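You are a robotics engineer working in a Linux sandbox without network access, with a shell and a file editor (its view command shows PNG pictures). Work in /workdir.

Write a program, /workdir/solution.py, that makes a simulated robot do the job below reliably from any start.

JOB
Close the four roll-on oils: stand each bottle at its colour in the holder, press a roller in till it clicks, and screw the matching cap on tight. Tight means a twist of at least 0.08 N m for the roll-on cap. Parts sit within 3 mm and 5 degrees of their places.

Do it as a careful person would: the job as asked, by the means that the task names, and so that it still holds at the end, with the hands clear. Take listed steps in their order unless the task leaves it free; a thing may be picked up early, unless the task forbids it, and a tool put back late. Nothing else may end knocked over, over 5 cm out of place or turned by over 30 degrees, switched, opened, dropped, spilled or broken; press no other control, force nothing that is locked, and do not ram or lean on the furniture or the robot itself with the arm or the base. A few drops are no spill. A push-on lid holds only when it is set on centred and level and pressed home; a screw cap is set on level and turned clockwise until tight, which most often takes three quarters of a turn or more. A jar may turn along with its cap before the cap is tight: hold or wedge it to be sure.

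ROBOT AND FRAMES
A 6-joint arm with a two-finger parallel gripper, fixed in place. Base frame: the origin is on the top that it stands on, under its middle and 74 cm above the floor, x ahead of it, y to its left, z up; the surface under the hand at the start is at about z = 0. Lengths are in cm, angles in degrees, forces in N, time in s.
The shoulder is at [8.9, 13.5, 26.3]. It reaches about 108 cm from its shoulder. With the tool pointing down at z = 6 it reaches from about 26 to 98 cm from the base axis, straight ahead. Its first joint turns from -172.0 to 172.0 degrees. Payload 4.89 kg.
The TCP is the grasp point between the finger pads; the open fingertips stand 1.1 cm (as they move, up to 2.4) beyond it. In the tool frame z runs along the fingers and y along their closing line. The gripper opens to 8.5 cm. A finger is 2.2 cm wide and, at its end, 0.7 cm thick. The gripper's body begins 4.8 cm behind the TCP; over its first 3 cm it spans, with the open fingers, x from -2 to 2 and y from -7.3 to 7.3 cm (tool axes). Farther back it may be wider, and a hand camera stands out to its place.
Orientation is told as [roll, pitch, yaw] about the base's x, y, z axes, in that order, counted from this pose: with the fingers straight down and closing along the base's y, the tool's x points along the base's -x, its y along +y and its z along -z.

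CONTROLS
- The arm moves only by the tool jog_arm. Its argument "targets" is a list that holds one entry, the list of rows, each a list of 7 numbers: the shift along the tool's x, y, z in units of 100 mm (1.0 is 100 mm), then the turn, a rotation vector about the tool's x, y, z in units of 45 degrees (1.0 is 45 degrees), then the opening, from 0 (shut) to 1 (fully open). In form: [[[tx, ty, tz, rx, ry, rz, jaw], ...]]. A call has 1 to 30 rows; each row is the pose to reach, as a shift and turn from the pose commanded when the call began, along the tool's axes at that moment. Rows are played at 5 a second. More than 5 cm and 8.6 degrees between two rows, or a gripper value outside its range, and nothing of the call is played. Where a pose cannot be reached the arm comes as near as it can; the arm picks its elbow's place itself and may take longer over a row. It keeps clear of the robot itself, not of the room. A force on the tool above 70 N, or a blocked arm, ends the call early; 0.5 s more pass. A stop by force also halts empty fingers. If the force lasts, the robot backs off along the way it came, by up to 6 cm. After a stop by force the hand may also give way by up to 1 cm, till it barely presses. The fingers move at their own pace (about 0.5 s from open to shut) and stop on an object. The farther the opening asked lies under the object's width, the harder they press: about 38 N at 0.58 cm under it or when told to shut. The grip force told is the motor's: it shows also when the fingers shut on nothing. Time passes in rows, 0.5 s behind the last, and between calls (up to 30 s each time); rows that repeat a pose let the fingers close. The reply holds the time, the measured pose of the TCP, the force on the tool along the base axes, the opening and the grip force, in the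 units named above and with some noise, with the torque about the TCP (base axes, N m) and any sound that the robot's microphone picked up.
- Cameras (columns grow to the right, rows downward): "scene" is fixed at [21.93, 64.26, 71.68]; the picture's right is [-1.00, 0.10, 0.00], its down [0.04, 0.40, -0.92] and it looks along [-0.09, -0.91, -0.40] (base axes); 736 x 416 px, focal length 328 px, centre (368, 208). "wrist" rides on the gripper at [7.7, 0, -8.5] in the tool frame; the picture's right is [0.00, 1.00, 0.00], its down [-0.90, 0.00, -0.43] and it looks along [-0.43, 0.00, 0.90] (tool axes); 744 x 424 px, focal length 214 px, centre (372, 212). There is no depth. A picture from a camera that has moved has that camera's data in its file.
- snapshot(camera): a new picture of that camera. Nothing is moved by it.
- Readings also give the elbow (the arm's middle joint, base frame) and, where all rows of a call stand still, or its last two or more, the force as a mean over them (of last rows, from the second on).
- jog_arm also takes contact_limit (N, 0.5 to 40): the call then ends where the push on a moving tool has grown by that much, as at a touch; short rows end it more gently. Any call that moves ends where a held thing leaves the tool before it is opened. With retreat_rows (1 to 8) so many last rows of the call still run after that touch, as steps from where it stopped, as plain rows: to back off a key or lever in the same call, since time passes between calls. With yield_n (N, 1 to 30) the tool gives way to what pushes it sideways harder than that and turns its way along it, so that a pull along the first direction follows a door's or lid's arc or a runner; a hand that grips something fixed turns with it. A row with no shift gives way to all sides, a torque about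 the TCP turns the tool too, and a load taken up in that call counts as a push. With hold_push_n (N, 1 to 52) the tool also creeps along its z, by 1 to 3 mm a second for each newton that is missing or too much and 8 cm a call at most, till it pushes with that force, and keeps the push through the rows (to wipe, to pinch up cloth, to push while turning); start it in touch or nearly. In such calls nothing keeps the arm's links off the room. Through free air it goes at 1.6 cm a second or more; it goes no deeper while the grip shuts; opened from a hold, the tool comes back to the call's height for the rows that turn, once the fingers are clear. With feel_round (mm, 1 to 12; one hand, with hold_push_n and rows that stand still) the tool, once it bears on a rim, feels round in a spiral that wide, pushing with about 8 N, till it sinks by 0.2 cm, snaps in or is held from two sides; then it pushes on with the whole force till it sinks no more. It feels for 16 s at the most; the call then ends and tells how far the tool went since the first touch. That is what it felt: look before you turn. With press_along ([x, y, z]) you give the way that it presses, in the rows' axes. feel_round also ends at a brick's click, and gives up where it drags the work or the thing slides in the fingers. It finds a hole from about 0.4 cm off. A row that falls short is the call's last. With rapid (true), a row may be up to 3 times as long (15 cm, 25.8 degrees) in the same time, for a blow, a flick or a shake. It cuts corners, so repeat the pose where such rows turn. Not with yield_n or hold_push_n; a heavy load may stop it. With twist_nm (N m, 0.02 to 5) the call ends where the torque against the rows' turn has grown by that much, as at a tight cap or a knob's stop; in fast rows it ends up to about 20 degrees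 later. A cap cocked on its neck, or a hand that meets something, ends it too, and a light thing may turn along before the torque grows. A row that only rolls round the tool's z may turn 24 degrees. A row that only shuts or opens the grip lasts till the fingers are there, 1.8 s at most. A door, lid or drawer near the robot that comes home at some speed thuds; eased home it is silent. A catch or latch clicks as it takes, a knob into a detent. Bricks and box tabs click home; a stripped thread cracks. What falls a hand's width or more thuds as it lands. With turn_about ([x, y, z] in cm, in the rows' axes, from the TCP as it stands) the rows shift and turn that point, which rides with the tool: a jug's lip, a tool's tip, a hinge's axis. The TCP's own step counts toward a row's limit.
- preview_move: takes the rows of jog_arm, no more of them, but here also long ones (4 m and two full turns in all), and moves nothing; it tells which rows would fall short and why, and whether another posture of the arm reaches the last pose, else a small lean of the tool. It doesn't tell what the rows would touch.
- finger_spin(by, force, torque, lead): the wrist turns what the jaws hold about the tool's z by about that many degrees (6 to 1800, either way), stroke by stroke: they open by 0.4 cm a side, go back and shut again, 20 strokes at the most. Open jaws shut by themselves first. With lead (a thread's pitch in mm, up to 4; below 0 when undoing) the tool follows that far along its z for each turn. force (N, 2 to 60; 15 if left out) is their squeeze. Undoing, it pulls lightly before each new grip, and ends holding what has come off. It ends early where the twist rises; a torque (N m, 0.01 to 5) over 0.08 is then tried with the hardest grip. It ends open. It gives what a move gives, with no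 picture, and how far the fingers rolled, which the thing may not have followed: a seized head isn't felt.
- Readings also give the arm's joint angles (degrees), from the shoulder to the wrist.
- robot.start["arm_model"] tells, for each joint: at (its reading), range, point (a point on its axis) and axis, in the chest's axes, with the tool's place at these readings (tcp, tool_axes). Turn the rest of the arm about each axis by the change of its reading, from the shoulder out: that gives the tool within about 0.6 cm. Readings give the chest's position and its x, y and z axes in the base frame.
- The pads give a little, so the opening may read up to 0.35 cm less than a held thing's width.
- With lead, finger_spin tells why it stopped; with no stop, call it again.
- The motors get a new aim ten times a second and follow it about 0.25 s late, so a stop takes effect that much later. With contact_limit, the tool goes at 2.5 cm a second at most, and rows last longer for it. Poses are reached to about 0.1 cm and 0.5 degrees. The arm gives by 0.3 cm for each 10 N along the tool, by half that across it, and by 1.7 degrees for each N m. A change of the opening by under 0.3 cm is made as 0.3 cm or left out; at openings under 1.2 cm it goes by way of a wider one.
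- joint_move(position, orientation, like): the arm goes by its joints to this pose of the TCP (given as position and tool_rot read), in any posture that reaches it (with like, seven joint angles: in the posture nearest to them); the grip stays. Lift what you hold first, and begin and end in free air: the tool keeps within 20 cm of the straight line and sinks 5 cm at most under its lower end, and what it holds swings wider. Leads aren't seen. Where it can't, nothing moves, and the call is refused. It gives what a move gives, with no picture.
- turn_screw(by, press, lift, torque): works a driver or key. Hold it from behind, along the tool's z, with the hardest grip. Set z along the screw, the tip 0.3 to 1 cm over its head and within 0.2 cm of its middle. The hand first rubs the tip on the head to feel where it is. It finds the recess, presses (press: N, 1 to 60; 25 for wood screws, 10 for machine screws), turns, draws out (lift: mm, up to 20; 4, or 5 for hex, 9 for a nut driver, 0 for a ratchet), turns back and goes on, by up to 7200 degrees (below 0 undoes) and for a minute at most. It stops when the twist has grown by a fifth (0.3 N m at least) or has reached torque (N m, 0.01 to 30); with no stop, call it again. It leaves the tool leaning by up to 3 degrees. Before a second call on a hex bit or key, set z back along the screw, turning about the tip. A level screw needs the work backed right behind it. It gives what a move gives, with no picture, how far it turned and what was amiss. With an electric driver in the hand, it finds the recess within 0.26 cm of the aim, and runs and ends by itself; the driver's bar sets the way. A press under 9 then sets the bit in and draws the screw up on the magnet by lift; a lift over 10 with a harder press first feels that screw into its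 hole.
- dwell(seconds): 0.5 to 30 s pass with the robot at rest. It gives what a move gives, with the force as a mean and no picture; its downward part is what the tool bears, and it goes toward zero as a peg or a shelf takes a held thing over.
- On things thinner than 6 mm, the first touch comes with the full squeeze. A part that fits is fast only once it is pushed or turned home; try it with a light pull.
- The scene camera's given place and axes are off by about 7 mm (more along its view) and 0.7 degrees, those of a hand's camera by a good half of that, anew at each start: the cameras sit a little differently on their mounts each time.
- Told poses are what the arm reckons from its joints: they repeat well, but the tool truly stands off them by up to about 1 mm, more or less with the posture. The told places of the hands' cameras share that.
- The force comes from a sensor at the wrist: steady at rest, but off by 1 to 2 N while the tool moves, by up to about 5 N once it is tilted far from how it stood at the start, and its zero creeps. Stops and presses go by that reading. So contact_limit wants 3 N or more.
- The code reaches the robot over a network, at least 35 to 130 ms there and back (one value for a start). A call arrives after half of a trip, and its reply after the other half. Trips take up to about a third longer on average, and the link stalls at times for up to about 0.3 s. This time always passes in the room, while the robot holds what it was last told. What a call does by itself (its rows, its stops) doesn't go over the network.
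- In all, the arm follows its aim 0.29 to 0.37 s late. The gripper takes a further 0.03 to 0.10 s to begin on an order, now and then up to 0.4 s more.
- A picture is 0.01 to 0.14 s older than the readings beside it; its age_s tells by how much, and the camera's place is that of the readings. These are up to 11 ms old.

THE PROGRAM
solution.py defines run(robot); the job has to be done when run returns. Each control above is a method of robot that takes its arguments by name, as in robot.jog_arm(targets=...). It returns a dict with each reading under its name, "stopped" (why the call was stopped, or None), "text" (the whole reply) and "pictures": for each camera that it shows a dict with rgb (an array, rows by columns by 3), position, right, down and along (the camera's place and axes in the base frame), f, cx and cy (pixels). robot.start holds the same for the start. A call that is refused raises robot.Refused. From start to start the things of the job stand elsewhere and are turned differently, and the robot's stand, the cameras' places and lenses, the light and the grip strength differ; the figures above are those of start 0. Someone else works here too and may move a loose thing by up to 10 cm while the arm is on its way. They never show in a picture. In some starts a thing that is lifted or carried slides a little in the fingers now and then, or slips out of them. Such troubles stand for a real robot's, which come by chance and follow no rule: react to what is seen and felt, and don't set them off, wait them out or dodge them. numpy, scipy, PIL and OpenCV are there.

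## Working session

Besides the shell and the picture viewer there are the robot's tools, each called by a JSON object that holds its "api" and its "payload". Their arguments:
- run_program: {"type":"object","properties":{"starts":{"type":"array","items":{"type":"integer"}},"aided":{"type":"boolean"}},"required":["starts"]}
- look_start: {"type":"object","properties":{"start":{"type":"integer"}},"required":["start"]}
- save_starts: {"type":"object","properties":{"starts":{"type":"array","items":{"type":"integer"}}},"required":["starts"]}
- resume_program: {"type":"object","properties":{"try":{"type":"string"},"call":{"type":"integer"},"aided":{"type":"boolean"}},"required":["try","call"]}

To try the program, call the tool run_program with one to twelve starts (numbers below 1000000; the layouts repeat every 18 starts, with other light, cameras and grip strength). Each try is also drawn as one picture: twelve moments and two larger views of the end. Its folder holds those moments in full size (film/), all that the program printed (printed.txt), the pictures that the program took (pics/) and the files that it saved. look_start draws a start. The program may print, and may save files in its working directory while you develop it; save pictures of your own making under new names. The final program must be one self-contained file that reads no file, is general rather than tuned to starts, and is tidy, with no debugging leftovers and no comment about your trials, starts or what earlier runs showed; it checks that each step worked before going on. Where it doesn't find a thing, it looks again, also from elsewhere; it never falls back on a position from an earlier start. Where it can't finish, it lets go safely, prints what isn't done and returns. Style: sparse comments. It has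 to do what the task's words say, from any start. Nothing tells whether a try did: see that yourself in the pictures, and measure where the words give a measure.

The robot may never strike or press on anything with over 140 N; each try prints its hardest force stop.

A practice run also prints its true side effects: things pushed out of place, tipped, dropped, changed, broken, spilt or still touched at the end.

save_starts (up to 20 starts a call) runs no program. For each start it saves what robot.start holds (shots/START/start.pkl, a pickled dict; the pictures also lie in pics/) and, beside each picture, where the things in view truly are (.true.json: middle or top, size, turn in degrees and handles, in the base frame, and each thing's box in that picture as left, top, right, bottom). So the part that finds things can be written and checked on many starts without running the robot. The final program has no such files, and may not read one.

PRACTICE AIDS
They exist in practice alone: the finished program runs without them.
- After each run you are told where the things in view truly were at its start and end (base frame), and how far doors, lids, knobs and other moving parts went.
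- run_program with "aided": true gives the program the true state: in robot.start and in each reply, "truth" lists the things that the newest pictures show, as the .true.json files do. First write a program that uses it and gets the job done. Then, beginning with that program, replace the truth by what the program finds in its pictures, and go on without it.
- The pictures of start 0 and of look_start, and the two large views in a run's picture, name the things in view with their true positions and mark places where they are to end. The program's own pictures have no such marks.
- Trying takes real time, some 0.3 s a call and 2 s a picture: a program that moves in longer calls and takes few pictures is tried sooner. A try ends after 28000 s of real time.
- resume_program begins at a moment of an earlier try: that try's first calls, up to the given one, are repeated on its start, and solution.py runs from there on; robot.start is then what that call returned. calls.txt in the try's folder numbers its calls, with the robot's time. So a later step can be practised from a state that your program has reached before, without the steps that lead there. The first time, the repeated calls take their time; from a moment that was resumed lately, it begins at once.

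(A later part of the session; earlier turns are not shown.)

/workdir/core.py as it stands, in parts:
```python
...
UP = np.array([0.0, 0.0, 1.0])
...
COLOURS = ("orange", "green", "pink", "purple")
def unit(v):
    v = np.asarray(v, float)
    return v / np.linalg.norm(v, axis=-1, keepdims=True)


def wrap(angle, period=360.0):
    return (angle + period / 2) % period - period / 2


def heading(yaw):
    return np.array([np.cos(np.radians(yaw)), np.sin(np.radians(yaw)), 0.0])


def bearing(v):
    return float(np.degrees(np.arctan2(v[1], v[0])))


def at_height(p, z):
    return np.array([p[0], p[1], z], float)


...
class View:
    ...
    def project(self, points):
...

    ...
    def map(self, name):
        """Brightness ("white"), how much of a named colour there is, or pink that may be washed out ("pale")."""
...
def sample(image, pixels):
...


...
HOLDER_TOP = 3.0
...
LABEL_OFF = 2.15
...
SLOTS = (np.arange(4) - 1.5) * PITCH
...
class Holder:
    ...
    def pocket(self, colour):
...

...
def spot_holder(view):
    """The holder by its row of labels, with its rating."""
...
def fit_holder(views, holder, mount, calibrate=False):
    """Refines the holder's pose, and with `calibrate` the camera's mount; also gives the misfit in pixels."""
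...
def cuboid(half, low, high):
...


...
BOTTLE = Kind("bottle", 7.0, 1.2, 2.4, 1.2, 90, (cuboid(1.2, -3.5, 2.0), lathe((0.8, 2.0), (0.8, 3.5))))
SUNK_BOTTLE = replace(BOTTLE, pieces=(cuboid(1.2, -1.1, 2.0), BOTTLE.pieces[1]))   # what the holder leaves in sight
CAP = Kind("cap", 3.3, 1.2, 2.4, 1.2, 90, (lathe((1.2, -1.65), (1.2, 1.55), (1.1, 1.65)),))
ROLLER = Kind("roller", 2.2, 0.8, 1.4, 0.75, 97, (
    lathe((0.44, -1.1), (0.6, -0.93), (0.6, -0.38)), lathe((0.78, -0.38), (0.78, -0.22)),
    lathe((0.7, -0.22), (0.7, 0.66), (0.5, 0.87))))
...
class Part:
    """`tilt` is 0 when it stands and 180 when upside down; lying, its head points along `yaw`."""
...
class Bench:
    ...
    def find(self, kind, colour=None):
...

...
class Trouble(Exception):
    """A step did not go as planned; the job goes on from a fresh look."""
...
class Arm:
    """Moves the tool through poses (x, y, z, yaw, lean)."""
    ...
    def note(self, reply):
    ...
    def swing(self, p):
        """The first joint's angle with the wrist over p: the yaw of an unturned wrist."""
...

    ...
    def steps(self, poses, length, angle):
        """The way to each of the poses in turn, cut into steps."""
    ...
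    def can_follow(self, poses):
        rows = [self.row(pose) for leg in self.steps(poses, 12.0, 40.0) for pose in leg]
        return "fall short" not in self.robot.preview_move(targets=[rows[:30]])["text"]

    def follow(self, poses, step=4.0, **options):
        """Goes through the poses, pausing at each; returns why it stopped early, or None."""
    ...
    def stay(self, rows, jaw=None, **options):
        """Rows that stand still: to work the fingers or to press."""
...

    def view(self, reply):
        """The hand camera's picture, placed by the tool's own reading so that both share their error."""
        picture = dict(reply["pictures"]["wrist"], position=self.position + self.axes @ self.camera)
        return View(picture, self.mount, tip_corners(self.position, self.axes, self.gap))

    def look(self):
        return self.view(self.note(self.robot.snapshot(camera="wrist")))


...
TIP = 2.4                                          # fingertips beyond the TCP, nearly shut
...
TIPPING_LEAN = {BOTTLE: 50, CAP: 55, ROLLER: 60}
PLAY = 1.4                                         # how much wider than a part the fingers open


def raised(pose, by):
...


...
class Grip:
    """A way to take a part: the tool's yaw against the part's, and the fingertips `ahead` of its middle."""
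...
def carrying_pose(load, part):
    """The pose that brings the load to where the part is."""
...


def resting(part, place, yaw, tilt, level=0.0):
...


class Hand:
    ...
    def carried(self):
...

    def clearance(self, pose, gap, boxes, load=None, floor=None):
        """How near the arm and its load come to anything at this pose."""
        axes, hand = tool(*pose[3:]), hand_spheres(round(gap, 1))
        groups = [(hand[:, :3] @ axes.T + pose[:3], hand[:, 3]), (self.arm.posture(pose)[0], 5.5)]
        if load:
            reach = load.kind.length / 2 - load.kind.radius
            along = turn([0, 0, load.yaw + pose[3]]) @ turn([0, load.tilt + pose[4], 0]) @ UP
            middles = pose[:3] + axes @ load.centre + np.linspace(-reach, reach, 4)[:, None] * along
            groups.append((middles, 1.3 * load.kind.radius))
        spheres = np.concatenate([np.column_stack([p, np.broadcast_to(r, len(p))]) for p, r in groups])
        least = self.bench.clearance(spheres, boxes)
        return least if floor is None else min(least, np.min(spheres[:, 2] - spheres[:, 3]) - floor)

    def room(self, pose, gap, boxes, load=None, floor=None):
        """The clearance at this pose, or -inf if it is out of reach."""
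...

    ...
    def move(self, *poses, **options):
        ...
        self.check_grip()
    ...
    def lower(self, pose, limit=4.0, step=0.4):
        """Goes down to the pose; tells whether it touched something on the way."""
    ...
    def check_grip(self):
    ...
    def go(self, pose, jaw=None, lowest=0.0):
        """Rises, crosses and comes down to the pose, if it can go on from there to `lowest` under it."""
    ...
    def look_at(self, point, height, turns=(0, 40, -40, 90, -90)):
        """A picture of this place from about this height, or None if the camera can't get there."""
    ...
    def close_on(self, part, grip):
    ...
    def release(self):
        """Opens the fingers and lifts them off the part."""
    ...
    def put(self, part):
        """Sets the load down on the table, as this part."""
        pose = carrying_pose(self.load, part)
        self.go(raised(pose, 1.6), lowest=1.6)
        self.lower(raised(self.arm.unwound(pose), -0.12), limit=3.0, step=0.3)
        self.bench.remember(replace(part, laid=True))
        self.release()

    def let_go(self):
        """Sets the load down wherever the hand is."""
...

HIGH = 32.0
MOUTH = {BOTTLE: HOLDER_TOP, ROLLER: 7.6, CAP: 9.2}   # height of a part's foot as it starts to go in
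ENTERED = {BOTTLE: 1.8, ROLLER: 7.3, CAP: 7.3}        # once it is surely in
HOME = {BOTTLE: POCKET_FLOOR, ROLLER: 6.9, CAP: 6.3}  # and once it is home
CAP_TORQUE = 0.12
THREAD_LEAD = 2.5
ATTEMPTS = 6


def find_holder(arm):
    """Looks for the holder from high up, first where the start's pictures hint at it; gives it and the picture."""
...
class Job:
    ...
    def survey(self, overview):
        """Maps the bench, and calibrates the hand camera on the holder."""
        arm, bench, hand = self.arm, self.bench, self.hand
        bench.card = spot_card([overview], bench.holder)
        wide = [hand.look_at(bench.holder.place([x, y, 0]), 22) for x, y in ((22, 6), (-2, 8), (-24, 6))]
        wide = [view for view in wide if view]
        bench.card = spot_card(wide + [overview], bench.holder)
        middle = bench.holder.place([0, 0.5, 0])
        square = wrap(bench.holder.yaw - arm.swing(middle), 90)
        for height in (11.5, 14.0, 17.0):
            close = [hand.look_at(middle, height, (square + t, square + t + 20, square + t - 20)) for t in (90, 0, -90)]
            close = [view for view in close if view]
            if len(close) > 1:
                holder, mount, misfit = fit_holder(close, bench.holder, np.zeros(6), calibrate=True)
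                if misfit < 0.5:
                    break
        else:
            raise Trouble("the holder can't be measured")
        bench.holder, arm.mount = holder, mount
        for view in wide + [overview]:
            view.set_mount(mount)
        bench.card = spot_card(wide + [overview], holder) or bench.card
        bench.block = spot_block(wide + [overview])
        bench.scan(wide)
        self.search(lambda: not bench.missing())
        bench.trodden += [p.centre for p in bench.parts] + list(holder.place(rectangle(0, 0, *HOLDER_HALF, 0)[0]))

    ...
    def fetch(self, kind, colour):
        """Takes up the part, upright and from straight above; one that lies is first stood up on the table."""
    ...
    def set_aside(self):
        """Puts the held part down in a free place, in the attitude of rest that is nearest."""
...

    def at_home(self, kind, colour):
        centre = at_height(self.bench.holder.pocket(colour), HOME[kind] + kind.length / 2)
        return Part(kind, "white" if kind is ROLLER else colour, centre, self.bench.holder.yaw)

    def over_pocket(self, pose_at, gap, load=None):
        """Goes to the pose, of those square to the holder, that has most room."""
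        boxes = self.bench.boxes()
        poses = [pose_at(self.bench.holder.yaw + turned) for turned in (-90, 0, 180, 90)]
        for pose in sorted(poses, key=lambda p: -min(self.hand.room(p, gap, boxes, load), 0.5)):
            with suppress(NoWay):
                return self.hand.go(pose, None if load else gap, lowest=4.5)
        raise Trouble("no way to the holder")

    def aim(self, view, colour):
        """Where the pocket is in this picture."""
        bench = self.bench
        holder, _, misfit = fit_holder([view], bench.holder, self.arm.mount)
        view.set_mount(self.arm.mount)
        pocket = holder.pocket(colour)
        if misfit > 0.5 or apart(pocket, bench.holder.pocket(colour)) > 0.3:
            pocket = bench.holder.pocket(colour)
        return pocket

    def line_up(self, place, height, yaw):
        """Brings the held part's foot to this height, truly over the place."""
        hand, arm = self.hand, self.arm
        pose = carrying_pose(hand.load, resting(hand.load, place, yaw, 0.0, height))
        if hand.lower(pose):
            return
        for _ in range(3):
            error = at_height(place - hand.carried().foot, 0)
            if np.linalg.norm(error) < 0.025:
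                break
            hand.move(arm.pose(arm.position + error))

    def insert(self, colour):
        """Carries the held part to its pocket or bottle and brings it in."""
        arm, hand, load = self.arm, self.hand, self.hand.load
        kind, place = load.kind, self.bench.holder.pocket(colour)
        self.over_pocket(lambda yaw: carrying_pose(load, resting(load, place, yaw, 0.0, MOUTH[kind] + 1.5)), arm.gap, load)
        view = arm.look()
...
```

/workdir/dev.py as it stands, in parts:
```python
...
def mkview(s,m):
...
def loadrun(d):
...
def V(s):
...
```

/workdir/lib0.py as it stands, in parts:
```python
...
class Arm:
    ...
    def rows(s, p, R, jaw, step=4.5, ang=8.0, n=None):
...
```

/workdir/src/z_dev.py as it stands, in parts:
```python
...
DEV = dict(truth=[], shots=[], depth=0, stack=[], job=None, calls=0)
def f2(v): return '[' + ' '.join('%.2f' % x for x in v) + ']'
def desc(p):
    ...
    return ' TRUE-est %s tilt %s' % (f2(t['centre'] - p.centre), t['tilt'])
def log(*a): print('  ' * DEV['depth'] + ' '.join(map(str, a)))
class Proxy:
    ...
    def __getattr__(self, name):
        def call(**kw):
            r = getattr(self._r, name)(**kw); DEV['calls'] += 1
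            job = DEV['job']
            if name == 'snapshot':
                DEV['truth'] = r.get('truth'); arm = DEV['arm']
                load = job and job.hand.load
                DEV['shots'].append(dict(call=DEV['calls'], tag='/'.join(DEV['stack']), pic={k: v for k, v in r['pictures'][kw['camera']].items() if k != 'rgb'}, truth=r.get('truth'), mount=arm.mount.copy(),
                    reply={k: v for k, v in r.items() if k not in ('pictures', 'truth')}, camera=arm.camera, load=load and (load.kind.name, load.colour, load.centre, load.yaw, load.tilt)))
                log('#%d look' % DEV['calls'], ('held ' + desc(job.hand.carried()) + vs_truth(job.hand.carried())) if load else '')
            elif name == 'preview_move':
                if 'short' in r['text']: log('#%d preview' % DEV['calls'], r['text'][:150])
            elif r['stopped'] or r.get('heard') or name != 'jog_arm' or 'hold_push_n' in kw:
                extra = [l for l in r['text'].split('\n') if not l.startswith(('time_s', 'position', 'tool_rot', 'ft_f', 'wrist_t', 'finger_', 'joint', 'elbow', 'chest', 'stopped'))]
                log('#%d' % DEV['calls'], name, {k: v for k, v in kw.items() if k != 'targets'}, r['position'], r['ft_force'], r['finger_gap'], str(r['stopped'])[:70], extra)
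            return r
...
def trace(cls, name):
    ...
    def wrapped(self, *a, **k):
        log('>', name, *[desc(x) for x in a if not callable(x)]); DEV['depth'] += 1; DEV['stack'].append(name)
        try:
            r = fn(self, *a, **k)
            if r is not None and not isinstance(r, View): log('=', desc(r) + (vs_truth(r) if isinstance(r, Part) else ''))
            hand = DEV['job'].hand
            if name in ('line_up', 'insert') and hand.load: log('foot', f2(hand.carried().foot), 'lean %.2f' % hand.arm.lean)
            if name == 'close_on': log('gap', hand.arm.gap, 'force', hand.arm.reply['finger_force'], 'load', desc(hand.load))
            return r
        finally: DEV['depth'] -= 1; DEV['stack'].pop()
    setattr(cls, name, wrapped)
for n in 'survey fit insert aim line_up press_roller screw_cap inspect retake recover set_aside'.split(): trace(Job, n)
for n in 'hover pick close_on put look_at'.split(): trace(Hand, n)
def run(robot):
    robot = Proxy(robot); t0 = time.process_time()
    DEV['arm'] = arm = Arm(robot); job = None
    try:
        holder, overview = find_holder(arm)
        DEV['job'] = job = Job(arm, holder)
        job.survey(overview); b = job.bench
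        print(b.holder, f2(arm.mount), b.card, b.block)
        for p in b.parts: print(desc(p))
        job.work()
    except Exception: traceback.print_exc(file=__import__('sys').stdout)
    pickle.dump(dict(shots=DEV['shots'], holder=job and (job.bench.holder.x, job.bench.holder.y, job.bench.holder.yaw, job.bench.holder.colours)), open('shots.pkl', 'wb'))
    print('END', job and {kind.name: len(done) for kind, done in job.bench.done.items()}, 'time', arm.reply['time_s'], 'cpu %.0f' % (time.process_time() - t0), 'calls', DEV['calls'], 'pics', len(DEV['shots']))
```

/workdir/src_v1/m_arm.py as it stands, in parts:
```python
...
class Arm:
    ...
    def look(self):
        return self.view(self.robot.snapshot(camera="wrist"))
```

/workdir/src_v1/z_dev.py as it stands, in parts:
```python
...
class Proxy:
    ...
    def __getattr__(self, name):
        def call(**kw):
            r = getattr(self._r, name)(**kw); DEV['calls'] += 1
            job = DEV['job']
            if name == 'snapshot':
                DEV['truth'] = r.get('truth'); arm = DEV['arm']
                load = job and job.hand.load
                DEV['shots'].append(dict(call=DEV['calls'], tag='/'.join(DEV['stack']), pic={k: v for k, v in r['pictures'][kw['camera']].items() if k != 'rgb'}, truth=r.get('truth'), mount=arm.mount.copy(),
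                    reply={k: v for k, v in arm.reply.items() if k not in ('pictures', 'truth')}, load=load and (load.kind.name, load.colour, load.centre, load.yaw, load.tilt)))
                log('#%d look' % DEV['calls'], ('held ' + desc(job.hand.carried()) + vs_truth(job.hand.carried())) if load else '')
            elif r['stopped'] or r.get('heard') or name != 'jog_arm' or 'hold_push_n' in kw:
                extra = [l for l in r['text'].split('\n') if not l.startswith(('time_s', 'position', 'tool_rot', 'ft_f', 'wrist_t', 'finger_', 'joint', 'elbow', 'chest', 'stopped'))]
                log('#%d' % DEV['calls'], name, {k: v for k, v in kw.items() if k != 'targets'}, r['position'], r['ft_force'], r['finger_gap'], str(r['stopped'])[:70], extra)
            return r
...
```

```bash
cd /workdir && sed -n '/> fit roller/,/> fit roller/p' runs/010_start4/printed.txt | cut -c1-220 | head -70; tail -40 runs/010_start4/printed.txt | cut -c1-250
```

```text
> fit roller orange
  > pick roller[19.90 -38.96 0.75] y385 t97 r0.82 Grip(0,0,1.4)
    > hover roller[19.90 -38.96 0.75] y385 t97 r0.82 Grip(0,0,1.4)
      #297 look 
      = roller[19.97 -38.91 0.75] y385 t97 r0.93 TRUE-est [0.13 -0.09 -0.05] tilt 97
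    > close_on roller[19.97 -38.91 0.75] y385 t97 r0.93 Grip(0,0,1.4)
      gap 1.56 force 35.2 load roller[0.01 0.00 1.89] y0 t97 r0.93
    = True
  > set_aside
    > put roller[65.93 -22.45 0.75] y-8 t97 r0.93
  > pick roller[65.93 -22.45 0.75] y-8 t97 r0.93 Grip(0,60,1.4)
    > hover roller[65.93 -22.45 0.75] y-8 t97 r0.93 Grip(0,60,1.4)
      #311 look 
      = roller[66.04 -21.96 0.75] y-12 t97 r0.95 TRUE-est [0.06 -0.14 0.05] tilt 97
    > close_on roller[66.04 -21.96 0.75] y-12 t97 r0.95 Grip(0,60,1.4)
      gap 1.33 force 27.4 load roller[-0.47 -0.00 2.43] y0 t37 r0.95
    = True
  > put roller[66.16 -21.98 1.10] y-12 t0 r0.95
  > pick roller[66.16 -21.98 1.10] y-12 t0 r0.95 Grip(-20,0,1.4)
    > hover roller[66.16 -21.98 1.10] y-12 t0 r0.95 Grip(-20,0,1.4)
      #325 look 
      = roller[66.03 -22.00 1.10] y-12 t0 r0.94 TRUE-est [0.07 0.00 0.00] tilt 0
    > close_on roller[66.03 -22.00 1.10] y-12 t0 r0.94 Grip(-20,0,1.4)
      gap 1.37 force 26.4 load roller[0.01 0.00 2.32] y0 t0 r0.94
    = True
  > insert orange
    #333 look held roller[35.64 -28.88 10.10] y-90 t-0 r0.94 TRUE-est [-0.04 -0.12 0.00] tilt 0
    > aim view orange
      = [35.65 -28.90 0.00]
    > line_up [35.65 -28.90 0.00] 7.85 -90.03
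      foot [35.66 -28.91 7.83] lean -0.00
    #335 jog_arm {'contact_limit': 4.0} [35.71, -28.91, 10.45] [-0.3, 0.4, 0.5] 1.37 stopped in row 6: the force on the tool changed by as much as was aske []
    foot [35.71 -28.89 7.03] lean 0.10
  > press_roller
    #336 jog_arm {'hold_push_n': 28} [35.74, -29.05, 10.13] [-3.0, 3.7, 27.6] 1.37 None ['mean force: [-2.48, 2.92, 22.49]', 'heard: snap']
    #337 jog_arm {'hold_push_n': 1.5} [35.66, -28.97, 10.17] [-0.5, 0.5, 0.4] 1.37 None ['mean force: [-0.56, 1.04, 5.28]']
  > inspect roller orange
    #342 look 
    = roller[35.63 -28.93 7.98] y-0 t0 r0.73 TRUE-est [0.07 -0.07 0.02] tilt 0
> fit roller green
> fit roller pink
  > pick roller[65.93 -16.45 0.75] y-78 t97 r0.93 Grip(0,60,1.4)
    > hover roller[65.93 -16.45 0.75] y-78 t97 r0.93 Grip(0,60,1.4)
      #374 look 
      = roller[65.88 -16.45 0.75] y-78 t97 r0.89 TRUE-est [0.02 -0.05 -0.05] tilt 97
    > close_on roller[65.88 -16.45 0.75] y-78 t97 r0.89 Grip(0,60,1.4)
      gap 1.33 force 25.4 load roller[-0.44 0.00 2.46] y0 t37 r0.89
    = True
  > put roller[65.91 -16.40 1.10] y-78 t0 r0.89
    #382 jog_arm {'contact_limit': 3.0} [65.54, -14.6, 2.81] [-1.7, -0.6, 0.2] 1.33 stopped in row 7: the force on the tool changed by as much as was aske []
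  > pick roller[65.91 -16.40 1.10] y-78 t0 r0.89 Grip(50,0,1.4)
    > hover roller[65.91 -16.40 1.10] y-78 t0 r0.89 Grip(50,0,1.4)
      #388 look 
      = roller[65.85 -16.32 1.10] y-78 t0 r0.97 TRUE-est [0.05 -0.08 0.00] tilt 0
    > close_on roller[65.85 -16.32 1.10] y-78 t0 r0.97 Grip(50,0,1.4)
      gap 1.37 force 26.3 load roller[0.01 -0.00 2.33] y0 t-0 r0.97
    = True
  > insert pink
    #396 look held roller[48.04 -28.92 10.12] y-90 t0 r0.97 TRUE-est [-0.04 -0.08 0.08] tilt 0
    > aim view pink
      = [48.02 -28.92 0.00]
    > line_up [48.02 -28.92 0.00] 7.85 -90.03
      foot [48.06 -28.95 7.82] lean -0.10
    #401 jog_arm {'contact_limit': 4.0} [48.08, -28.96, 10.46] [-0.8, 0.7, 1.1] 1.37 stopped in row 6: the force on the tool changed by as much as was aske []
    foot [48.08 -28.95 7.03] lean -0.10
  > press_roller
    #402 jog_arm {'hold_push_n': 28} [48.16, -29.06, 10.11] [-3.0, 4.3, 27.3] 1.37 None ['mean force: [-2.65, 3.45, 21.85]', 'heard: snap']
    #403 jog_arm {'hold_push_n': 1.5} [48.05, -28.93, 10.14] [-0.2, -0.2, 0.2] 1.37 None ['mean force: [-0.46, 0.65, 5.26]']
  > inspect roller pink
    #408 look 
      = purple cap[45.81 -20.11 1.20] y196 t90 r0.95 TRUE-est [0.09 0.01 0.00] tilt 90
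    > close_on purple cap[45.81 -20.11 1.20] y196 t90 r0.95 Grip(15,0,1.4)
      gap 2.36 force 28.1 load purple cap[0.00 -0.00 1.38] y0 t90 r0.95
    = True
  > set_aside
    > put purple cap[47.93 -13.44 1.20] y-36 t90 r0.95
      #763 jog_arm {'contact_limit': 3.0} [47.97, -13.46, 2.59] [-0.6, 1.2, -0.7] 2.36 stopped in row 7: the force on the tool changed by as much as was aske []
  > pick purple cap[47.93 -13.44 1.20] y-36 t90 r0.95 Grip(0,55,1.4)
    > hover purple cap[47.93 -13.44 1.20] y-36 t90 r0.95 Grip(0,55,1.4)
      #769 look 
      = purple cap[47.53 -13.76 1.20] y-35 t90 r0.79 TRUE-est [-0.03 -0.04 0.00] tilt 90
    > close_on purple cap[47.53 -13.76 1.20] y-35 t90 r0.79 Grip(0,55,1.4)
      gap 2.36 force 28.7 load purple cap[-0.25 0.00 1.94] y0 t35 r0.79
    = True
  > put purple cap[47.39 -13.67 1.65] y-35 t0 r0.79
    #777 jog_arm {'contact_limit': 3.0} [46.34, -12.95, 3.06] [-2.5, -0.2, -0.5] 2.36 stopped in row 7: the force on the tool changed by as much as was aske []
  > pick purple cap[47.39 -13.67 1.65] y-35 t0 r0.79 Grip(-1,0,1.4)
    > hover purple cap[47.39 -13.67 1.65] y-35 t0 r0.79 Grip(-1,0,1.4)
      #782 look 
      = purple cap[47.39 -13.70 1.65] y-35 t0 r0.95 TRUE-est [0.01 -0.10 0.05] tilt 0
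    > close_on purple cap[47.39 -13.70 1.65] y-35 t0 r0.95 Grip(-1,0,1.4)
      gap 2.36 force 27.9 load purple cap[0.04 -0.00 2.02] y0 t-0 r0.95
    = True
  > insert purple
    #790 look held purple cap[54.27 -28.93 12.38] y-90 t0 r0.95 TRUE-est [0.03 -0.07 0.02] tilt 0
    > aim view purple
      = [54.23 -28.94 0.00]
    > line_up [54.23 -28.94 0.00] 9.45 -90.03
      foot [54.27 -28.94 9.40] lean -0.20
    > line_up [54.23 -28.94 0.00] 8.00 -90.03
      foot [54.22 -28.96 8.04] lean 0.10
    #796 jog_arm {'contact_limit': 4.0} [54.23, -28.97, 10.38] [-1.6, 1.2, -0.4] 2.36 stopped in row 7: the force on the tool changed by as much as was aske []
    foot [54.23 -28.93 6.71] lean 0.10
  > screw_cap
    #797 jog_arm {'hold_push_n': 4} [54.26, -28.99, 10.38] [-1.5, 1.8, 4.3] 2.36 None ['mean force: [-1.63, 1.77, 3.91]']
    #798 finger_spin {'by': 540, 'force': 15, 'torque': 0.12, 'lead': 2.5} [54.3, -29.0, 10.13] [-0.7, 0.8, -1.1] 3.57 the twist at the wrist rose to the torque asked for ['mean force: [-0.68, 0.58, -1.08]', 'fingers rolled: 489.0', 'strokes: 6']
  > inspect cap purple
    #802 look 
    = purple cap[54.23 -28.94 7.96] y-0 t0 r0.70 TRUE-est [0.07 -0.06 -0.06] tilt 0
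END {'bottle': 4, 'roller': 4, 'cap': 4} time 1149.2 cpu 23 calls 803 pics 89
```

```bash
cd /workdir && rm -rf src_v2 && cp -r src src_v2 && python3 - <<'EOF'
import re
def sub(fn, a, b, n=1):
    s=open(fn).read(); assert s.count(a)>=1, (fn,a); open(fn,'w').write(s.replace(a,b) if n==0 else s.replace(a,b,n))
sub('src/m_arm.py','return self.view(self.note(self.robot.snapshot(camera="wrist")))','return self.view(self.robot.snapshot(camera="wrist"))')
sub('src/m_arm.py','''        rows = [self.row(pose) for leg in self.steps(poses, 12.0, 40.0) for pose in leg]
        return "fall short" not in self.robot.preview_move(targets=[rows[:30]])["text"]
''','''        rows = np.array([self.row(pose) for leg in self.steps(poses, 12.0, 40.0) for pose in leg][:30])
        for before, row in zip(rows, rows[1:]):
            if np.linalg.norm(row[3:6] - before[3:6]) > 4:   # the turn goes on past a half turn
                row[3:6] -= 8 * unit(row[3:6])
        return "fall short" not in self.robot.preview_move(targets=[rows.tolist()])["text"]
''')
sub('src/m_arm.py','''    def view(self, reply):''','''    def spin(self, by, lead, **options):
        """Turns what is between the fingers along its thread; gives how far, and why it stopped."""
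        reply = self.note(self.robot.finger_spin(by=by, force=15, lead=float(np.sign(by) * lead), **options))
        return abs(float(reply["fingers rolled"])), reply["stopped"] or ""

    def view(self, reply):''')
sub('src/d_parts.py','SUNK_BOTTLE = replace(BOTTLE, pieces=(cuboid(1.2, -1.1, 2.0), BOTTLE.pieces[1]))   # what the holder leaves in sight\n','')
sub('src/n_hand.py','''PLAY = 1.4                                         # how much wider than a part the fingers open
''','''PLAY = 1.4                                         # how much wider than a part the fingers open
SAG = 2.0                                          # how far a held part may slide down unnoticed
''')
sub('src/n_hand.py','''        """How near the arm and its load come to anything at this pose."""''','''        """How near the arm and its load come to anything at this pose; above a floor, the load may sag."""''')
sub('src/n_hand.py','''            groups.append((middles, 1.3 * load.kind.radius))''','''            groups.append((middles - (floor is not None) * SAG * UP, 1.3 * load.kind.radius))''')
sub('src/n_hand.py','''        self.go(raised(pose, 1.6), lowest=1.6)''','''        self.go(raised(pose, SAG + 0.5), lowest=SAG + 0.5)''')

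s=open('src/o_job.py').read()
a=s.index('    def at_home(self')
s=s[:a]+'''    def at_home(self, kind, colour):
        centre = at_height(self.bench.holder.pocket(colour), HOME[kind] + kind.length / 2)
        return Part(kind, "white" if kind is ROLLER else colour, centre, self.bench.holder.yaw)

    def over_pocket(self, pose_at, gap, lowest, load=None):
        """Goes to the pose, of those square to the holder, that has most room."""
        boxes = self.bench.boxes()
        poses = [pose_at(self.bench.holder.yaw + turned) for turned in (-90, 0, 180, 90)]
        for pose in sorted(poses, key=lambda p: -min(self.hand.room(p, gap, boxes, load), 0.5)):
            with suppress(NoWay):
                return self.hand.go(pose, None if load else gap, lowest)
        raise Trouble("no way to the holder")

    def line_up(self, place, height, yaw):
        """Brings the held part's foot to this height, truly over the place."""
        hand, arm = self.hand, self.arm
        if hand.lower(carrying_pose(hand.load, resting(hand.load, place, yaw, 0.0, height))):
            return
        for _ in range(3):
            error = at_height(place - hand.carried().foot, 0)
            if np.linalg.norm(error) < 0.025:
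                break
            hand.move(arm.pose(arm.position + error))

    def insert(self, colour):
        """Carries the held part to its pocket or bottle and brings it in."""
        arm, load, holder = self.arm, self.hand.load, self.bench.holder
        kind, place = load.kind, holder.pocket(colour)
        above = MOUTH[kind] + SAG + 1.0
        self.over_pocket(lambda yaw: carrying_pose(load, resting(load, place, yaw, 0.0, above)),
                         arm.gap, above - HOME[kind], load)
        yaw = arm.yaw - wrap(arm.yaw - holder.yaw, 90)
        self.line_up(place, MOUTH[kind] + 0.25, yaw)
        if kind is CAP:
            self.line_up(place, FLANGE + 0.25, yaw)
        self.sink()

    def bears_within(self, limit):
        """Lowers the held part till it bears; tells whether its foot is then under the limit."""
        hand = self.hand
        deepest = raised(self.arm.pose(), HOME[hand.load.kind] - 0.8 - hand.carried().foot[2])
        if not self.clicked() and not hand.lower(deepest, step=0.3):
            raise Trouble(f"nothing bears the {hand.load}")
        return self.clicked() or hand.carried().foot[2] < limit

    def sink(self):
        """Lowers the held part into place, feeling for the way in where it bears too soon."""
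        arm, hand, kind = self.arm, self.hand, self.hand.load.kind
        aim, arm.sounds = arm.position, ""
        if self.bears_within(HOME[kind] + 0.25 if kind is BOTTLE else ENTERED[kind]):
            return
        arm.stay(10, hold_push_n=8, feel_round=3)
        hand.check_grip()
        self.ease_off()
        for step in SIDE_STEPS:
            if self.bears_within(ENTERED[kind]):
                return
            height = arm.position[2] + 0.35
            hand.move(arm.pose(at_height(arm.position, height)), arm.pose(at_height(aim + step, height)))
        raise Trouble(f"the {hand.load} does not go in")

    def clicked(self):
        return any(word in self.arm.sounds for word in ("snap", "click"))

    def ease_off(self):
        self.arm.stay(6, hold_push_n=1.5)

    def press_roller(self, again):
        """Presses till it clicks; one that is pressed again may be home already."""
        for force in (28, 40):
            self.arm.stay(8, hold_push_n=force)
            if self.clicked():
                break
        self.ease_off()
        self.hand.check_grip()
        home = self.clicked() or (again and self.hand.carried().foot[2] < HOME[ROLLER])
        self.hand.release()
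        if not home:
            raise Trouble("the roller did not click")

    def screw_cap(self):
        """Turns the cap till it is tight; one that binds short of its thread's end is undone."""
        arm, hand = self.arm, self.hand
        arm.stay(5, hold_push_n=4)
        load, hand.load = hand.load, None
        rolled, stopped = arm.spin(900, THREAD_LEAD, torque=CAP_TORQUE)
        tight = "torque" in stopped and rolled > LEAST_TURN
        if stopped and not tight:
            arm.spin(-720, THREAD_LEAD)
        if arm.gap < CAP.width + 0.2:
            hand.load, arm.jaw = load, CAP.width - 1.0
        else:
            arm.jaw = CAP.width + PLAY
            hand.move(raised(arm.pose(), 3.5), step=1.5)
        if not tight:
            raise Trouble(f"the {load} did not come tight in {rolled:.0f} degrees")

    def shows(self, view, kind, colour):
        """Whether the picture has the part at its place in the holder, told by the colour of its side."""
        holder, (radius, low, high) = self.bench.holder, SIDE[kind]
        foot = holder.pocket(colour)
        toward = bearing(view.position - foot)
        side = [foot + radius * heading(toward + a) + z * UP for a in range(-30, 31, 15) for z in np.linspace(low, high, 4)]
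        label = holder.place([[SLOTS[holder.colours.index(colour)] + x, LABEL_OFF, HOLDER_TOP] for x in (-1.6, 0, 1.6)])
        own, full = (np.median(sample(view.map(colour), p) / (sample(view.map("white"), p) + 1))
                     for p in (view.project(side), view.project(label)))
        if kind is ROLLER:
            return own < 0.33 * full and self.shows(view, BOTTLE, colour)
        return own > 0.45 * full

    def inspect(self, kind, colour):
        """Looks from close by whether the part is at its place in the holder."""
        above = at_height(self.bench.holder.pocket(colour), HOME[kind] + kind.length + 1.8 + TIP)
        self.over_pocket(lambda yaw: np.array([*above, yaw, 0.0]), 4.0, 4.5)
        return self.shows(self.arm.look(), kind, colour)

    def retake(self, part):
        """Grips the part that stands under the open fingers."""
        grip = Grip(self.arm.yaw - part.yaw)
        self.hand.lower(grip.pose(part), limit=6.0)
        self.hand.close_on(part, grip)

    def fit(self, kind, colour):
        again = (kind, colour) in self.left_on and self.inspect(kind, colour)
        if again:
            self.retake(self.at_home(kind, colour))
            self.sink()
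        else:
            self.fetch(kind, colour)
            self.insert(colour)
        self.left_on.add((kind, colour))
        if kind is BOTTLE:
            self.hand.release()
        elif kind is ROLLER:
            self.press_roller(again)
        else:
            self.screw_cap()
        if not self.inspect(kind, colour):
            raise Trouble(f"the {kind.name} of the {colour} oil is not at its place")
        self.bench.done[kind].add(colour)
        self.hand.barred.clear()

    def recover(self):
        """Gets the hand clear and empty."""
        arm, hand = self.arm, self.hand
        if not hand.load:
            arm.stay(2, jaw=max(arm.jaw, 3.0))
        arm.follow([raised(arm.pose(), max(15.0 - arm.position[2], 4.0))], step=1.5)
        with suppress(Trouble, arm.robot.Refused):
            hand.check_grip()
            if hand.load:
                self.set_aside()
        if hand.load:
            hand.let_go()

    def fit_all(self, kind, colours):
        """Fits this kind of part to these oils, the easiest first."""
        bench, tries = self.bench, dict.fromkeys(colours, 0)
        while left := [c for c in tries if c not in bench.done[kind] and tries[c] < ATTEMPTS]:
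            ease = {c: max(map(self.readiness, bench.find(kind, c)), default=-9) for c in left}
            colour = max(left, key=lambda c: ease[c] - tries[c])
            tries[colour] += 1
            try:
                self.fit(kind, colour)
            except (Trouble, self.arm.robot.Refused) as trouble:
                print(f"Trying again: {trouble}.")
                self.recover()

    def review(self):
        """Looks over the whole row, and takes back what no longer holds."""
        holder, done = self.bench.holder, self.bench.done
        middle = holder.place([0, 0, 0])
        square = holder.yaw - 90 - self.arm.swing(middle)
        view = self.hand.look_at(middle + 5 * heading(holder.yaw + 90), 17, (square, square + 30, square - 30))
        for kind, colour in itertools.product((BOTTLE, CAP), COLOURS):
            if colour in done[kind] and not (view and self.shows(view, kind, colour)) and not self.inspect(kind, colour):
                done[kind].remove(colour)

    def undone(self):
        return [(kind, colour) for kind in STEPS for colour in COLOURS if colour not in self.bench.done[kind]]

    def work(self):
        for _ in range(2):
            ready = COLOURS
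            for kind in STEPS:
                self.fit_all(kind, ready)
                ready = [colour for colour in ready if colour in self.bench.done[kind]]
            self.review()
            if not self.undone():
                return
'''
s=s.replace('''CAP_TORQUE = 0.12
THREAD_LEAD = 2.5
ATTEMPTS = 6
''','''FLANGE = 7.75                                         # the top of a seated roller's flange
SIDE = {BOTTLE: (1.2, 3.7, 5.5), ROLLER: (0.7, 8.0, 8.5), CAP: (1.2, 8.7, 9.3)}   # radius and heights in sight at home
SIDE_STEPS = [radius * heading(angle) for radius, step in ((0.09, 60), (0.2, 45)) for angle in range(0, 361, step)]
STEPS = {BOTTLE: "stand the {} bottle in the holder", ROLLER: "press a roller into the {} bottle",
         CAP: "screw the {} cap on"}
CAP_TORQUE = 0.12
THREAD_LEAD = 2.5
LEAST_TURN = 360
ATTEMPTS = 5
''')
s=s.replace('''                holder, mount, misfit = fit_holder(close, bench.holder, np.zeros(6), calibrate=True)
                if misfit < 0.5:''','''                holder, mount, misfit = fit_holder(close + wide + [overview], bench.holder, np.zeros(6), calibrate=True)
                if misfit < 0.5 and np.linalg.norm(mount[3:]) < 2.5:''')
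open('src/o_job.py','w').write(s)
EOF
cat > src/z_run.py <<'EOF'


def run(robot):
    arm, job = Arm(robot), None
    try:
        holder, overview = find_holder(arm)
        job = Job(arm, holder)
        job.survey(overview)
        job.work()
    except Exception as error:
        print(f"Stopping: {error}.")
        if job:
            with suppress(Exception):
                job.recover()
    with suppress(robot.Refused):
        arm.follow([raised(arm.pose(), max(PARKED - arm.position[2], 1.0))])
    for kind, colour in job.undone() if job else itertools.product(STEPS, COLOURS):
        print(f"Not done: {STEPS[kind].format(colour)}.")
    if job and not job.undone():
        print("All four oils are closed.")
EOF
sed -i 's/^HIGH = 32.0$/HIGH = 32.0\nPARKED = 24.0/' src/o_job.py
python3 - <<'EOF'
s=open('/workdir/src/z_dev.py').read()
s=s.replace("def log(*a): print('  ' * DEV['depth'] + ' '.join(map(str, a)))","TRACE = open('trace.txt', 'w')\ndef log(*a): TRACE.write('  ' * DEV['depth'] + ' '.join(map(str, a)) + '\\n'); TRACE.flush()")
s=s.replace("reply={k: v for k, v in r.items() if k not in","reply={k: v for k, v in arm.reply.items() if k not in")
s=s.replace("'survey fit insert aim line_up press_roller screw_cap inspect retake recover set_aside'","'survey fit insert line_up sink bears_within press_roller screw_cap inspect retake recover set_aside review'")
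s=s.replace("if name in ('line_up', 'insert') and hand.load","if name == 'survey':\n                b = DEV['job'].bench; log(b.holder, f2(hand.arm.mount), b.card, b.block)\n                for p in b.parts: log(desc(p))\n            if name in ('line_up', 'bears_within') and hand.load")
s=s.replace("        finally: DEV['depth'] -= 1","        except Exception as e:\n            if name == 'fit' or not isinstance(e, Trouble): log('!!', DEV['calls'], repr(e) if isinstance(e, Trouble) else traceback.format_exc())\n            raise\n        finally: DEV['depth'] -= 1")
a=s.index('def run(robot):')
s=s[:a]+'''def keep(cls, key):
    init = cls.__init__
    def wrapped(self, *a): init(self, *a); DEV[key] = self
    cls.__init__ = wrapped
keep(Arm, 'arm'); keep(Job, 'job')
real_run = run
def run(robot):
    t0 = time.process_time(); real_run(Proxy(robot)); job, arm = DEV['job'], DEV['arm']
    pickle.dump(dict(shots=DEV['shots'], holder=job and (job.bench.holder.x, job.bench.holder.y, job.bench.holder.yaw, job.bench.holder.colours)), open('shots.pkl', 'wb'))
    print('END time', arm.reply['time_s'], 'cpu %.0f' % (time.process_time() - t0), 'calls', DEV['calls'], 'pics', len(DEV['shots']))
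'''
open('/workdir/src/z_dev.py','w').write(s)
EOF
cat > build.sh <<'EOF'
#!/bin/bash
# build.sh [extra ...]: solution.py = core + z_run + extras
cd /workdir; cat src/[a-y]_*.py > core.py; cat core.py src/z_run.py "$@" > solution.py; python3 -c "import ast;ast.parse(open('solution.py').read())"
EOF
./build.sh src/z_dev.py; cat > t25.py <<'EOF'
from dev import *
for d in sorted(glob.glob('runs/010_*')):
    d=os.path.basename(d); h,S=loadrun(d); L=list(S.values())
    for s in L[:9]: V(s)
    sv=[s for s in L[:9] if s['tag'].startswith('survey')]; ov=[s for s in L[:3] if s['tag']==''][-1]
    h0=spot_holder(mkview(ov,np.zeros(6)))[1]
    for use in (sv[:6],sv[:6]+[ov]):
        h,m,e=fit_holder([mkview(s,np.zeros(6)) for s in use],h0,np.zeros(6),True)
        print(d,len(use),'%.3f %.3f %.3f'%(h.x,h.y,h.yaw),m,'%.2f'%e)
EOF
python3 t25.py
```

```text
010_start0 6 45.016 -23.507 -0.036 [-0.36  0.33 -0.73  0.18  0.3  -0.39] 0.13
010_start0 7 45.014 -23.508 -0.030 [-0.37  0.35 -0.74  0.22  0.34 -0.37] 0.14
010_start1 6 40.024 -28.514 0.037 [ 0.07 -0.24  1.46  0.02 -0.22 -0.03] 0.14
010_start1 7 40.025 -28.514 0.042 [ 0.08 -0.25  1.45 -0.03 -0.22 -0.05] 0.14
010_start13 6 21.471 -49.996 -90.035 [ 0.69  0.33  0.3  -0.38  0.03 -0.5 ] 0.16
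010_start13 7 21.471 -49.995 -90.036 [ 0.68  0.33  0.29 -0.38  0.04 -0.5 ] 0.16
010_start14 6 54.964 -23.524 0.008 [ 0.01 -0.16  0.11  0.33 -0.35 -0.02] 0.16
010_start14 7 54.960 -23.524 0.005 [-0.   -0.15  0.1   0.38 -0.32 -0.01] 0.15
010_start3 6 49.965 -28.495 -0.032 [-0.25 -0.18  0.14  0.25  0.46  0.07] 0.15
010_start3 7 49.964 -28.495 -0.039 [-0.26 -0.16  0.14  0.28  0.47  0.08] 0.15
010_start4 6 45.012 -28.504 0.025 [-0.03  0.3  -0.   -0.31  0.02  0.  ] 0.15
010_start4 7 45.012 -28.504 0.024 [-0.03  0.31 -0.01 -0.29  0.03  0.01] 0.15
```

{"api": "run_program", "payload": {"starts": [0,1,3,5], "aided": true}}

```text
start 0: the program ran to its end; ended at 964 s after 498 calls; force stops 0; side effects: none; picture: runs/012_start0/film.png
truly, at the start (base frame, cm): roll-on bottle middle [73.0, -23.1, 3.5], turned 2.0 degrees; roll-on bottle middle [54.5, -30.7, 3.5], turned -56.0 degrees; roll-on bottle middle [55.4, -15.6, 3.5], turned -126.0 degrees; roll-on bottle middle [65.9, -22.0, 3.5], turned -7.0 degrees; roller fitment middle [32.0, -17.0, 0.7], turned -9.0 degrees; roll-on cap middle [40.7, -8.4, 1.2], turned -151.0 degrees; roller fitment middle [40.9, -3.0, 0.7], turned 172.0 degrees; roll-on cap middle [55.0, -7.1, 1.2], turned 79.0 degrees; roller fitment middle [34.6, -4.3, 0.7], turned 115.0 degrees; roll-on cap middle [48.5, -14.8, 1.2], turned 72.0 degrees; roller fitment middle [37.7, -34.8, 0.8], turned -119.0 degrees; roll-on cap middle [46.9, -4.4, 1.2], turned -180.0 degrees
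truly, at the end (base frame, cm): roll-on bottle middle [54.3, -24.0, 4.1], turned -89.0 degrees; roll-on bottle middle [48.1, -24.0, 4.1], turned -89.0 degrees; roll-on bottle middle [41.9, -24.0, 4.1], turned -178.0 degrees; roll-on bottle middle [35.7, -24.0, 4.1], turned -88.0 degrees; roll-on cap middle [54.3, -24.0, 7.9], turned -104.0 degrees; roll-on cap middle [48.1, -24.0, 7.9], turned -72.0 degrees; roll-on cap middle [41.9, -24.0, 7.9], turned -70.0 degrees; roll-on cap middle [35.7, -24.0, 7.9], turned -106.0 degrees; roll-on leaflet middle [43.5, -49.8, 13.3], turned 180.0 degrees; roller block middle [20.5, -27.0, 0.9], turned 180.0 degrees
All four oils are closed.
END time 963.7 cpu 10 calls 498 pics 48

start 1: the program ran to its end; ended at 985 s after 519 calls; force stops 0; side effects: none; picture: runs/012_start1/film.png
truly, at the start (base frame, cm): roll-on bottle middle [58.8, -20.0, 3.5], turned -101.0 degrees; roll-on bottle middle [50.0, -37.4, 3.5], turned -169.0 degrees; roll-on bottle middle [54.5, -39.3, 3.5], turned 20.0 degrees; roll-on bottle middle [72.2, -31.4, 3.5], turned -121.0 degrees; roller fitment middle [36.8, -34.8, 0.7], turned -139.0 degrees; roll-on cap middle [43.4, -19.6, 1.2], turned 156.0 degrees; roller fitment middle [27.5, -22.1, 0.7], turned -86.0 degrees; roll-on cap middle [56.4, -14.6, 1.2], turned -12.0 degrees; roller fitment middle [21.7, -22.8, 0.7], turned -80.0 degrees; roll-on cap middle [31.1, -14.1, 1.2], turned 2.0 degrees; roller fitment middle [41.9, -39.8, 0.7], turned -73.0 degrees; roll-on cap middle [44.4, -11.7, 1.2], turned 21.0 degrees; roll-on leaflet middle [41.3, -54.0, 13.3], turned 178.0 degrees
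truly, at the end (base frame, cm): roll-on bottle middle [49.3, -29.0, 4.1], turned -179.0 degrees; roll-on bottle middle [43.1, -29.0, 4.1], turned 92.0 degrees; roll-on bottle middle [36.9, -29.0, 4.1], turned 0.0 degrees; roll-on bottle middle [30.7, -29.0, 4.1], turned -179.0 degrees; roll-on cap middle [49.3, -29.0, 7.9], turned -102.0 degrees; roll-on cap middle [43.1, -29.0, 7.9], turned -102.0 degrees; roll-on cap middle [36.9, -29.0, 7.9], turned -80.0 degrees; roll-on cap middle [30.7, -29.0, 7.9], turned -72.0 degrees; roll-on leaflet middle [41.3, -54.0, 13.3], turned 178.0 degrees; roller block middle [15.5, -32.0, 0.9], turned 180.0 degrees
All four oils are closed.
END time 985.0 cpu 10 calls 519 pics 48

start 3: the program ran to its end; ended at 1023 s after 524 calls; force stops 0; side effects: none; picture: runs/012_start3/film.png
truly, at the start (base frame, cm): roll-on bottle middle [82.8, -43.0, 3.5], turned 96.0 degrees; roll-on bottle middle [72.7, -47.2, 3.5], turned -31.0 degrees; roll-on bottle middle [72.2, -28.3, 3.5], turned -123.0 degrees; roll-on bottle middle [74.4, -34.8, 3.5], turned 169.0 degrees; roller fitment middle [36.1, -8.9, 0.7], turned -10.0 degrees; roll-on cap middle [38.0, -21.4, 1.2], turned 140.0 degrees; roller fitment middle [32.2, -38.7, 0.8], turned -147.0 degrees; roll-on cap middle [58.8, -19.9, 1.2], turned -39.0 degrees; roller fitment middle [18.2, -32.5, 0.7], turned 54.0 degrees; roll-on cap middle [47.0, -14.5, 1.2], turned 129.0 degrees; roller fitment middle [28.7, -16.5, 0.7], turned -169.0 degrees; roll-on cap middle [59.6, -13.4, 1.2], turned 78.0 degrees; roller block middle [25.5, -32.0, 0.9], turned 180.0 degrees
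truly, at the end (base frame, cm): roll-on bottle middle [59.3, -29.0, 4.1], turned 2.0 degrees; roll-on bottle middle [53.1, -29.0, 4.1], turned -88.0 degrees; roll-on bottle middle [46.9, -29.0, 4.1], turned -178.0 degrees; roll-on bottle middle [40.7, -29.0, 4.1], turned 92.0 degrees; roll-on cap middle [59.3, -29.0, 7.9], turned -103.0 degrees; roll-on cap middle [53.1, -29.0, 7.9], turned -127.0 degrees; roll-on cap middle [46.9, -29.0, 7.9], turned -64.0 degrees; roll-on cap middle [40.7, -29.0, 7.9], turned -53.0 degrees; roll-on leaflet middle [45.5, -56.0, 13.3], turned 180.0 degrees; roller block middle [25.5, -32.0, 0.9], turned 180.0 degrees
All four oils are closed.
END time 1023.4 cpu 16 calls 524 pics 51

start 5: the program ran to its end; ended at 1875 s after 1045 calls; force stops 0; side effects: none; picture: runs/012_start5/film.png
truly, at the start (base frame, cm): roll-on bottle middle [78.8, -3.5, 3.5], turned 89.0 degrees; roll-on bottle middle [76.8, -17.7, 3.5], turned -177.0 degrees; roll-on bottle middle [70.2, -31.2, 3.5], turned 55.0 degrees; roll-on bottle middle [77.7, -26.1, 3.5], turned -155.0 degrees; roller fitment middle [59.7, -32.1, 0.7], turned -177.0 degrees; roll-on cap middle [48.8, -1.3, 1.2], turned -142.0 degrees; roller fitment middle [37.7, -22.6, 0.7], turned -10.0 degrees; roll-on cap middle [76.0, -11.0, 1.2], turned -143.0 degrees; roller fitment middle [60.9, -18.3, 0.7], turned 121.0 degrees; roll-on cap middle [63.2, -11.5, 1.2], turned -89.0 degrees; roller fitment middle [47.2, -32.1, 0.7], turned 45.0 degrees; roll-on cap middle [50.1, -13.0, 1.2], turned -32.0 degrees
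truly, at the end (base frame, cm): roll-on bottle middle [64.3, -24.0, 4.1], turned 0.0 degrees; roll-on bottle middle [58.1, -24.0, 4.1], turned 91.0 degrees; roll-on bottle middle [51.9, -24.0, 4.1], turned -180.0 degrees; roll-on bottle middle [45.7, -24.0, 4.1], turned -179.0 degrees; roll-on cap middle [64.3, -24.0, 7.9], turned -49.0 degrees; roller fitment middle [52.0, -14.5, 1.1], turned 162.0 degrees; roll-on cap middle [58.1, -24.0, 7.9], turned 96.0 degrees; roll-on cap middle [63.2, -11.5, 1.2], turned -89.0 degrees; roll-on cap middle [45.7, -24.0, 7.9], turned -40.0 degrees; roll-on leaflet middle [45.5, -47.6, 13.3], turned 175.0 degrees; roller block middle [30.5, -27.0, 0.9], turned 180.0 degrees
Trying again: the green bottle slipped out of the fingers.
Trying again: the roller does not go in.
Trying again: the roller does not go in.
Trying again: the roller does not go in.
Trying again: the roller does not go in.
Trying again: the roller does not go in.
Trying again: the roller does not go in.
Trying again: the roller does not go in.
Trying again: the roller does not go in.
Trying again: the roller does not go in.
Trying again: the roller does not go in.
Not done: press a roller into the green bottle.
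Not done: screw the green cap on.
END time 1875.3 cpu 20 calls 1045 pics 58
```

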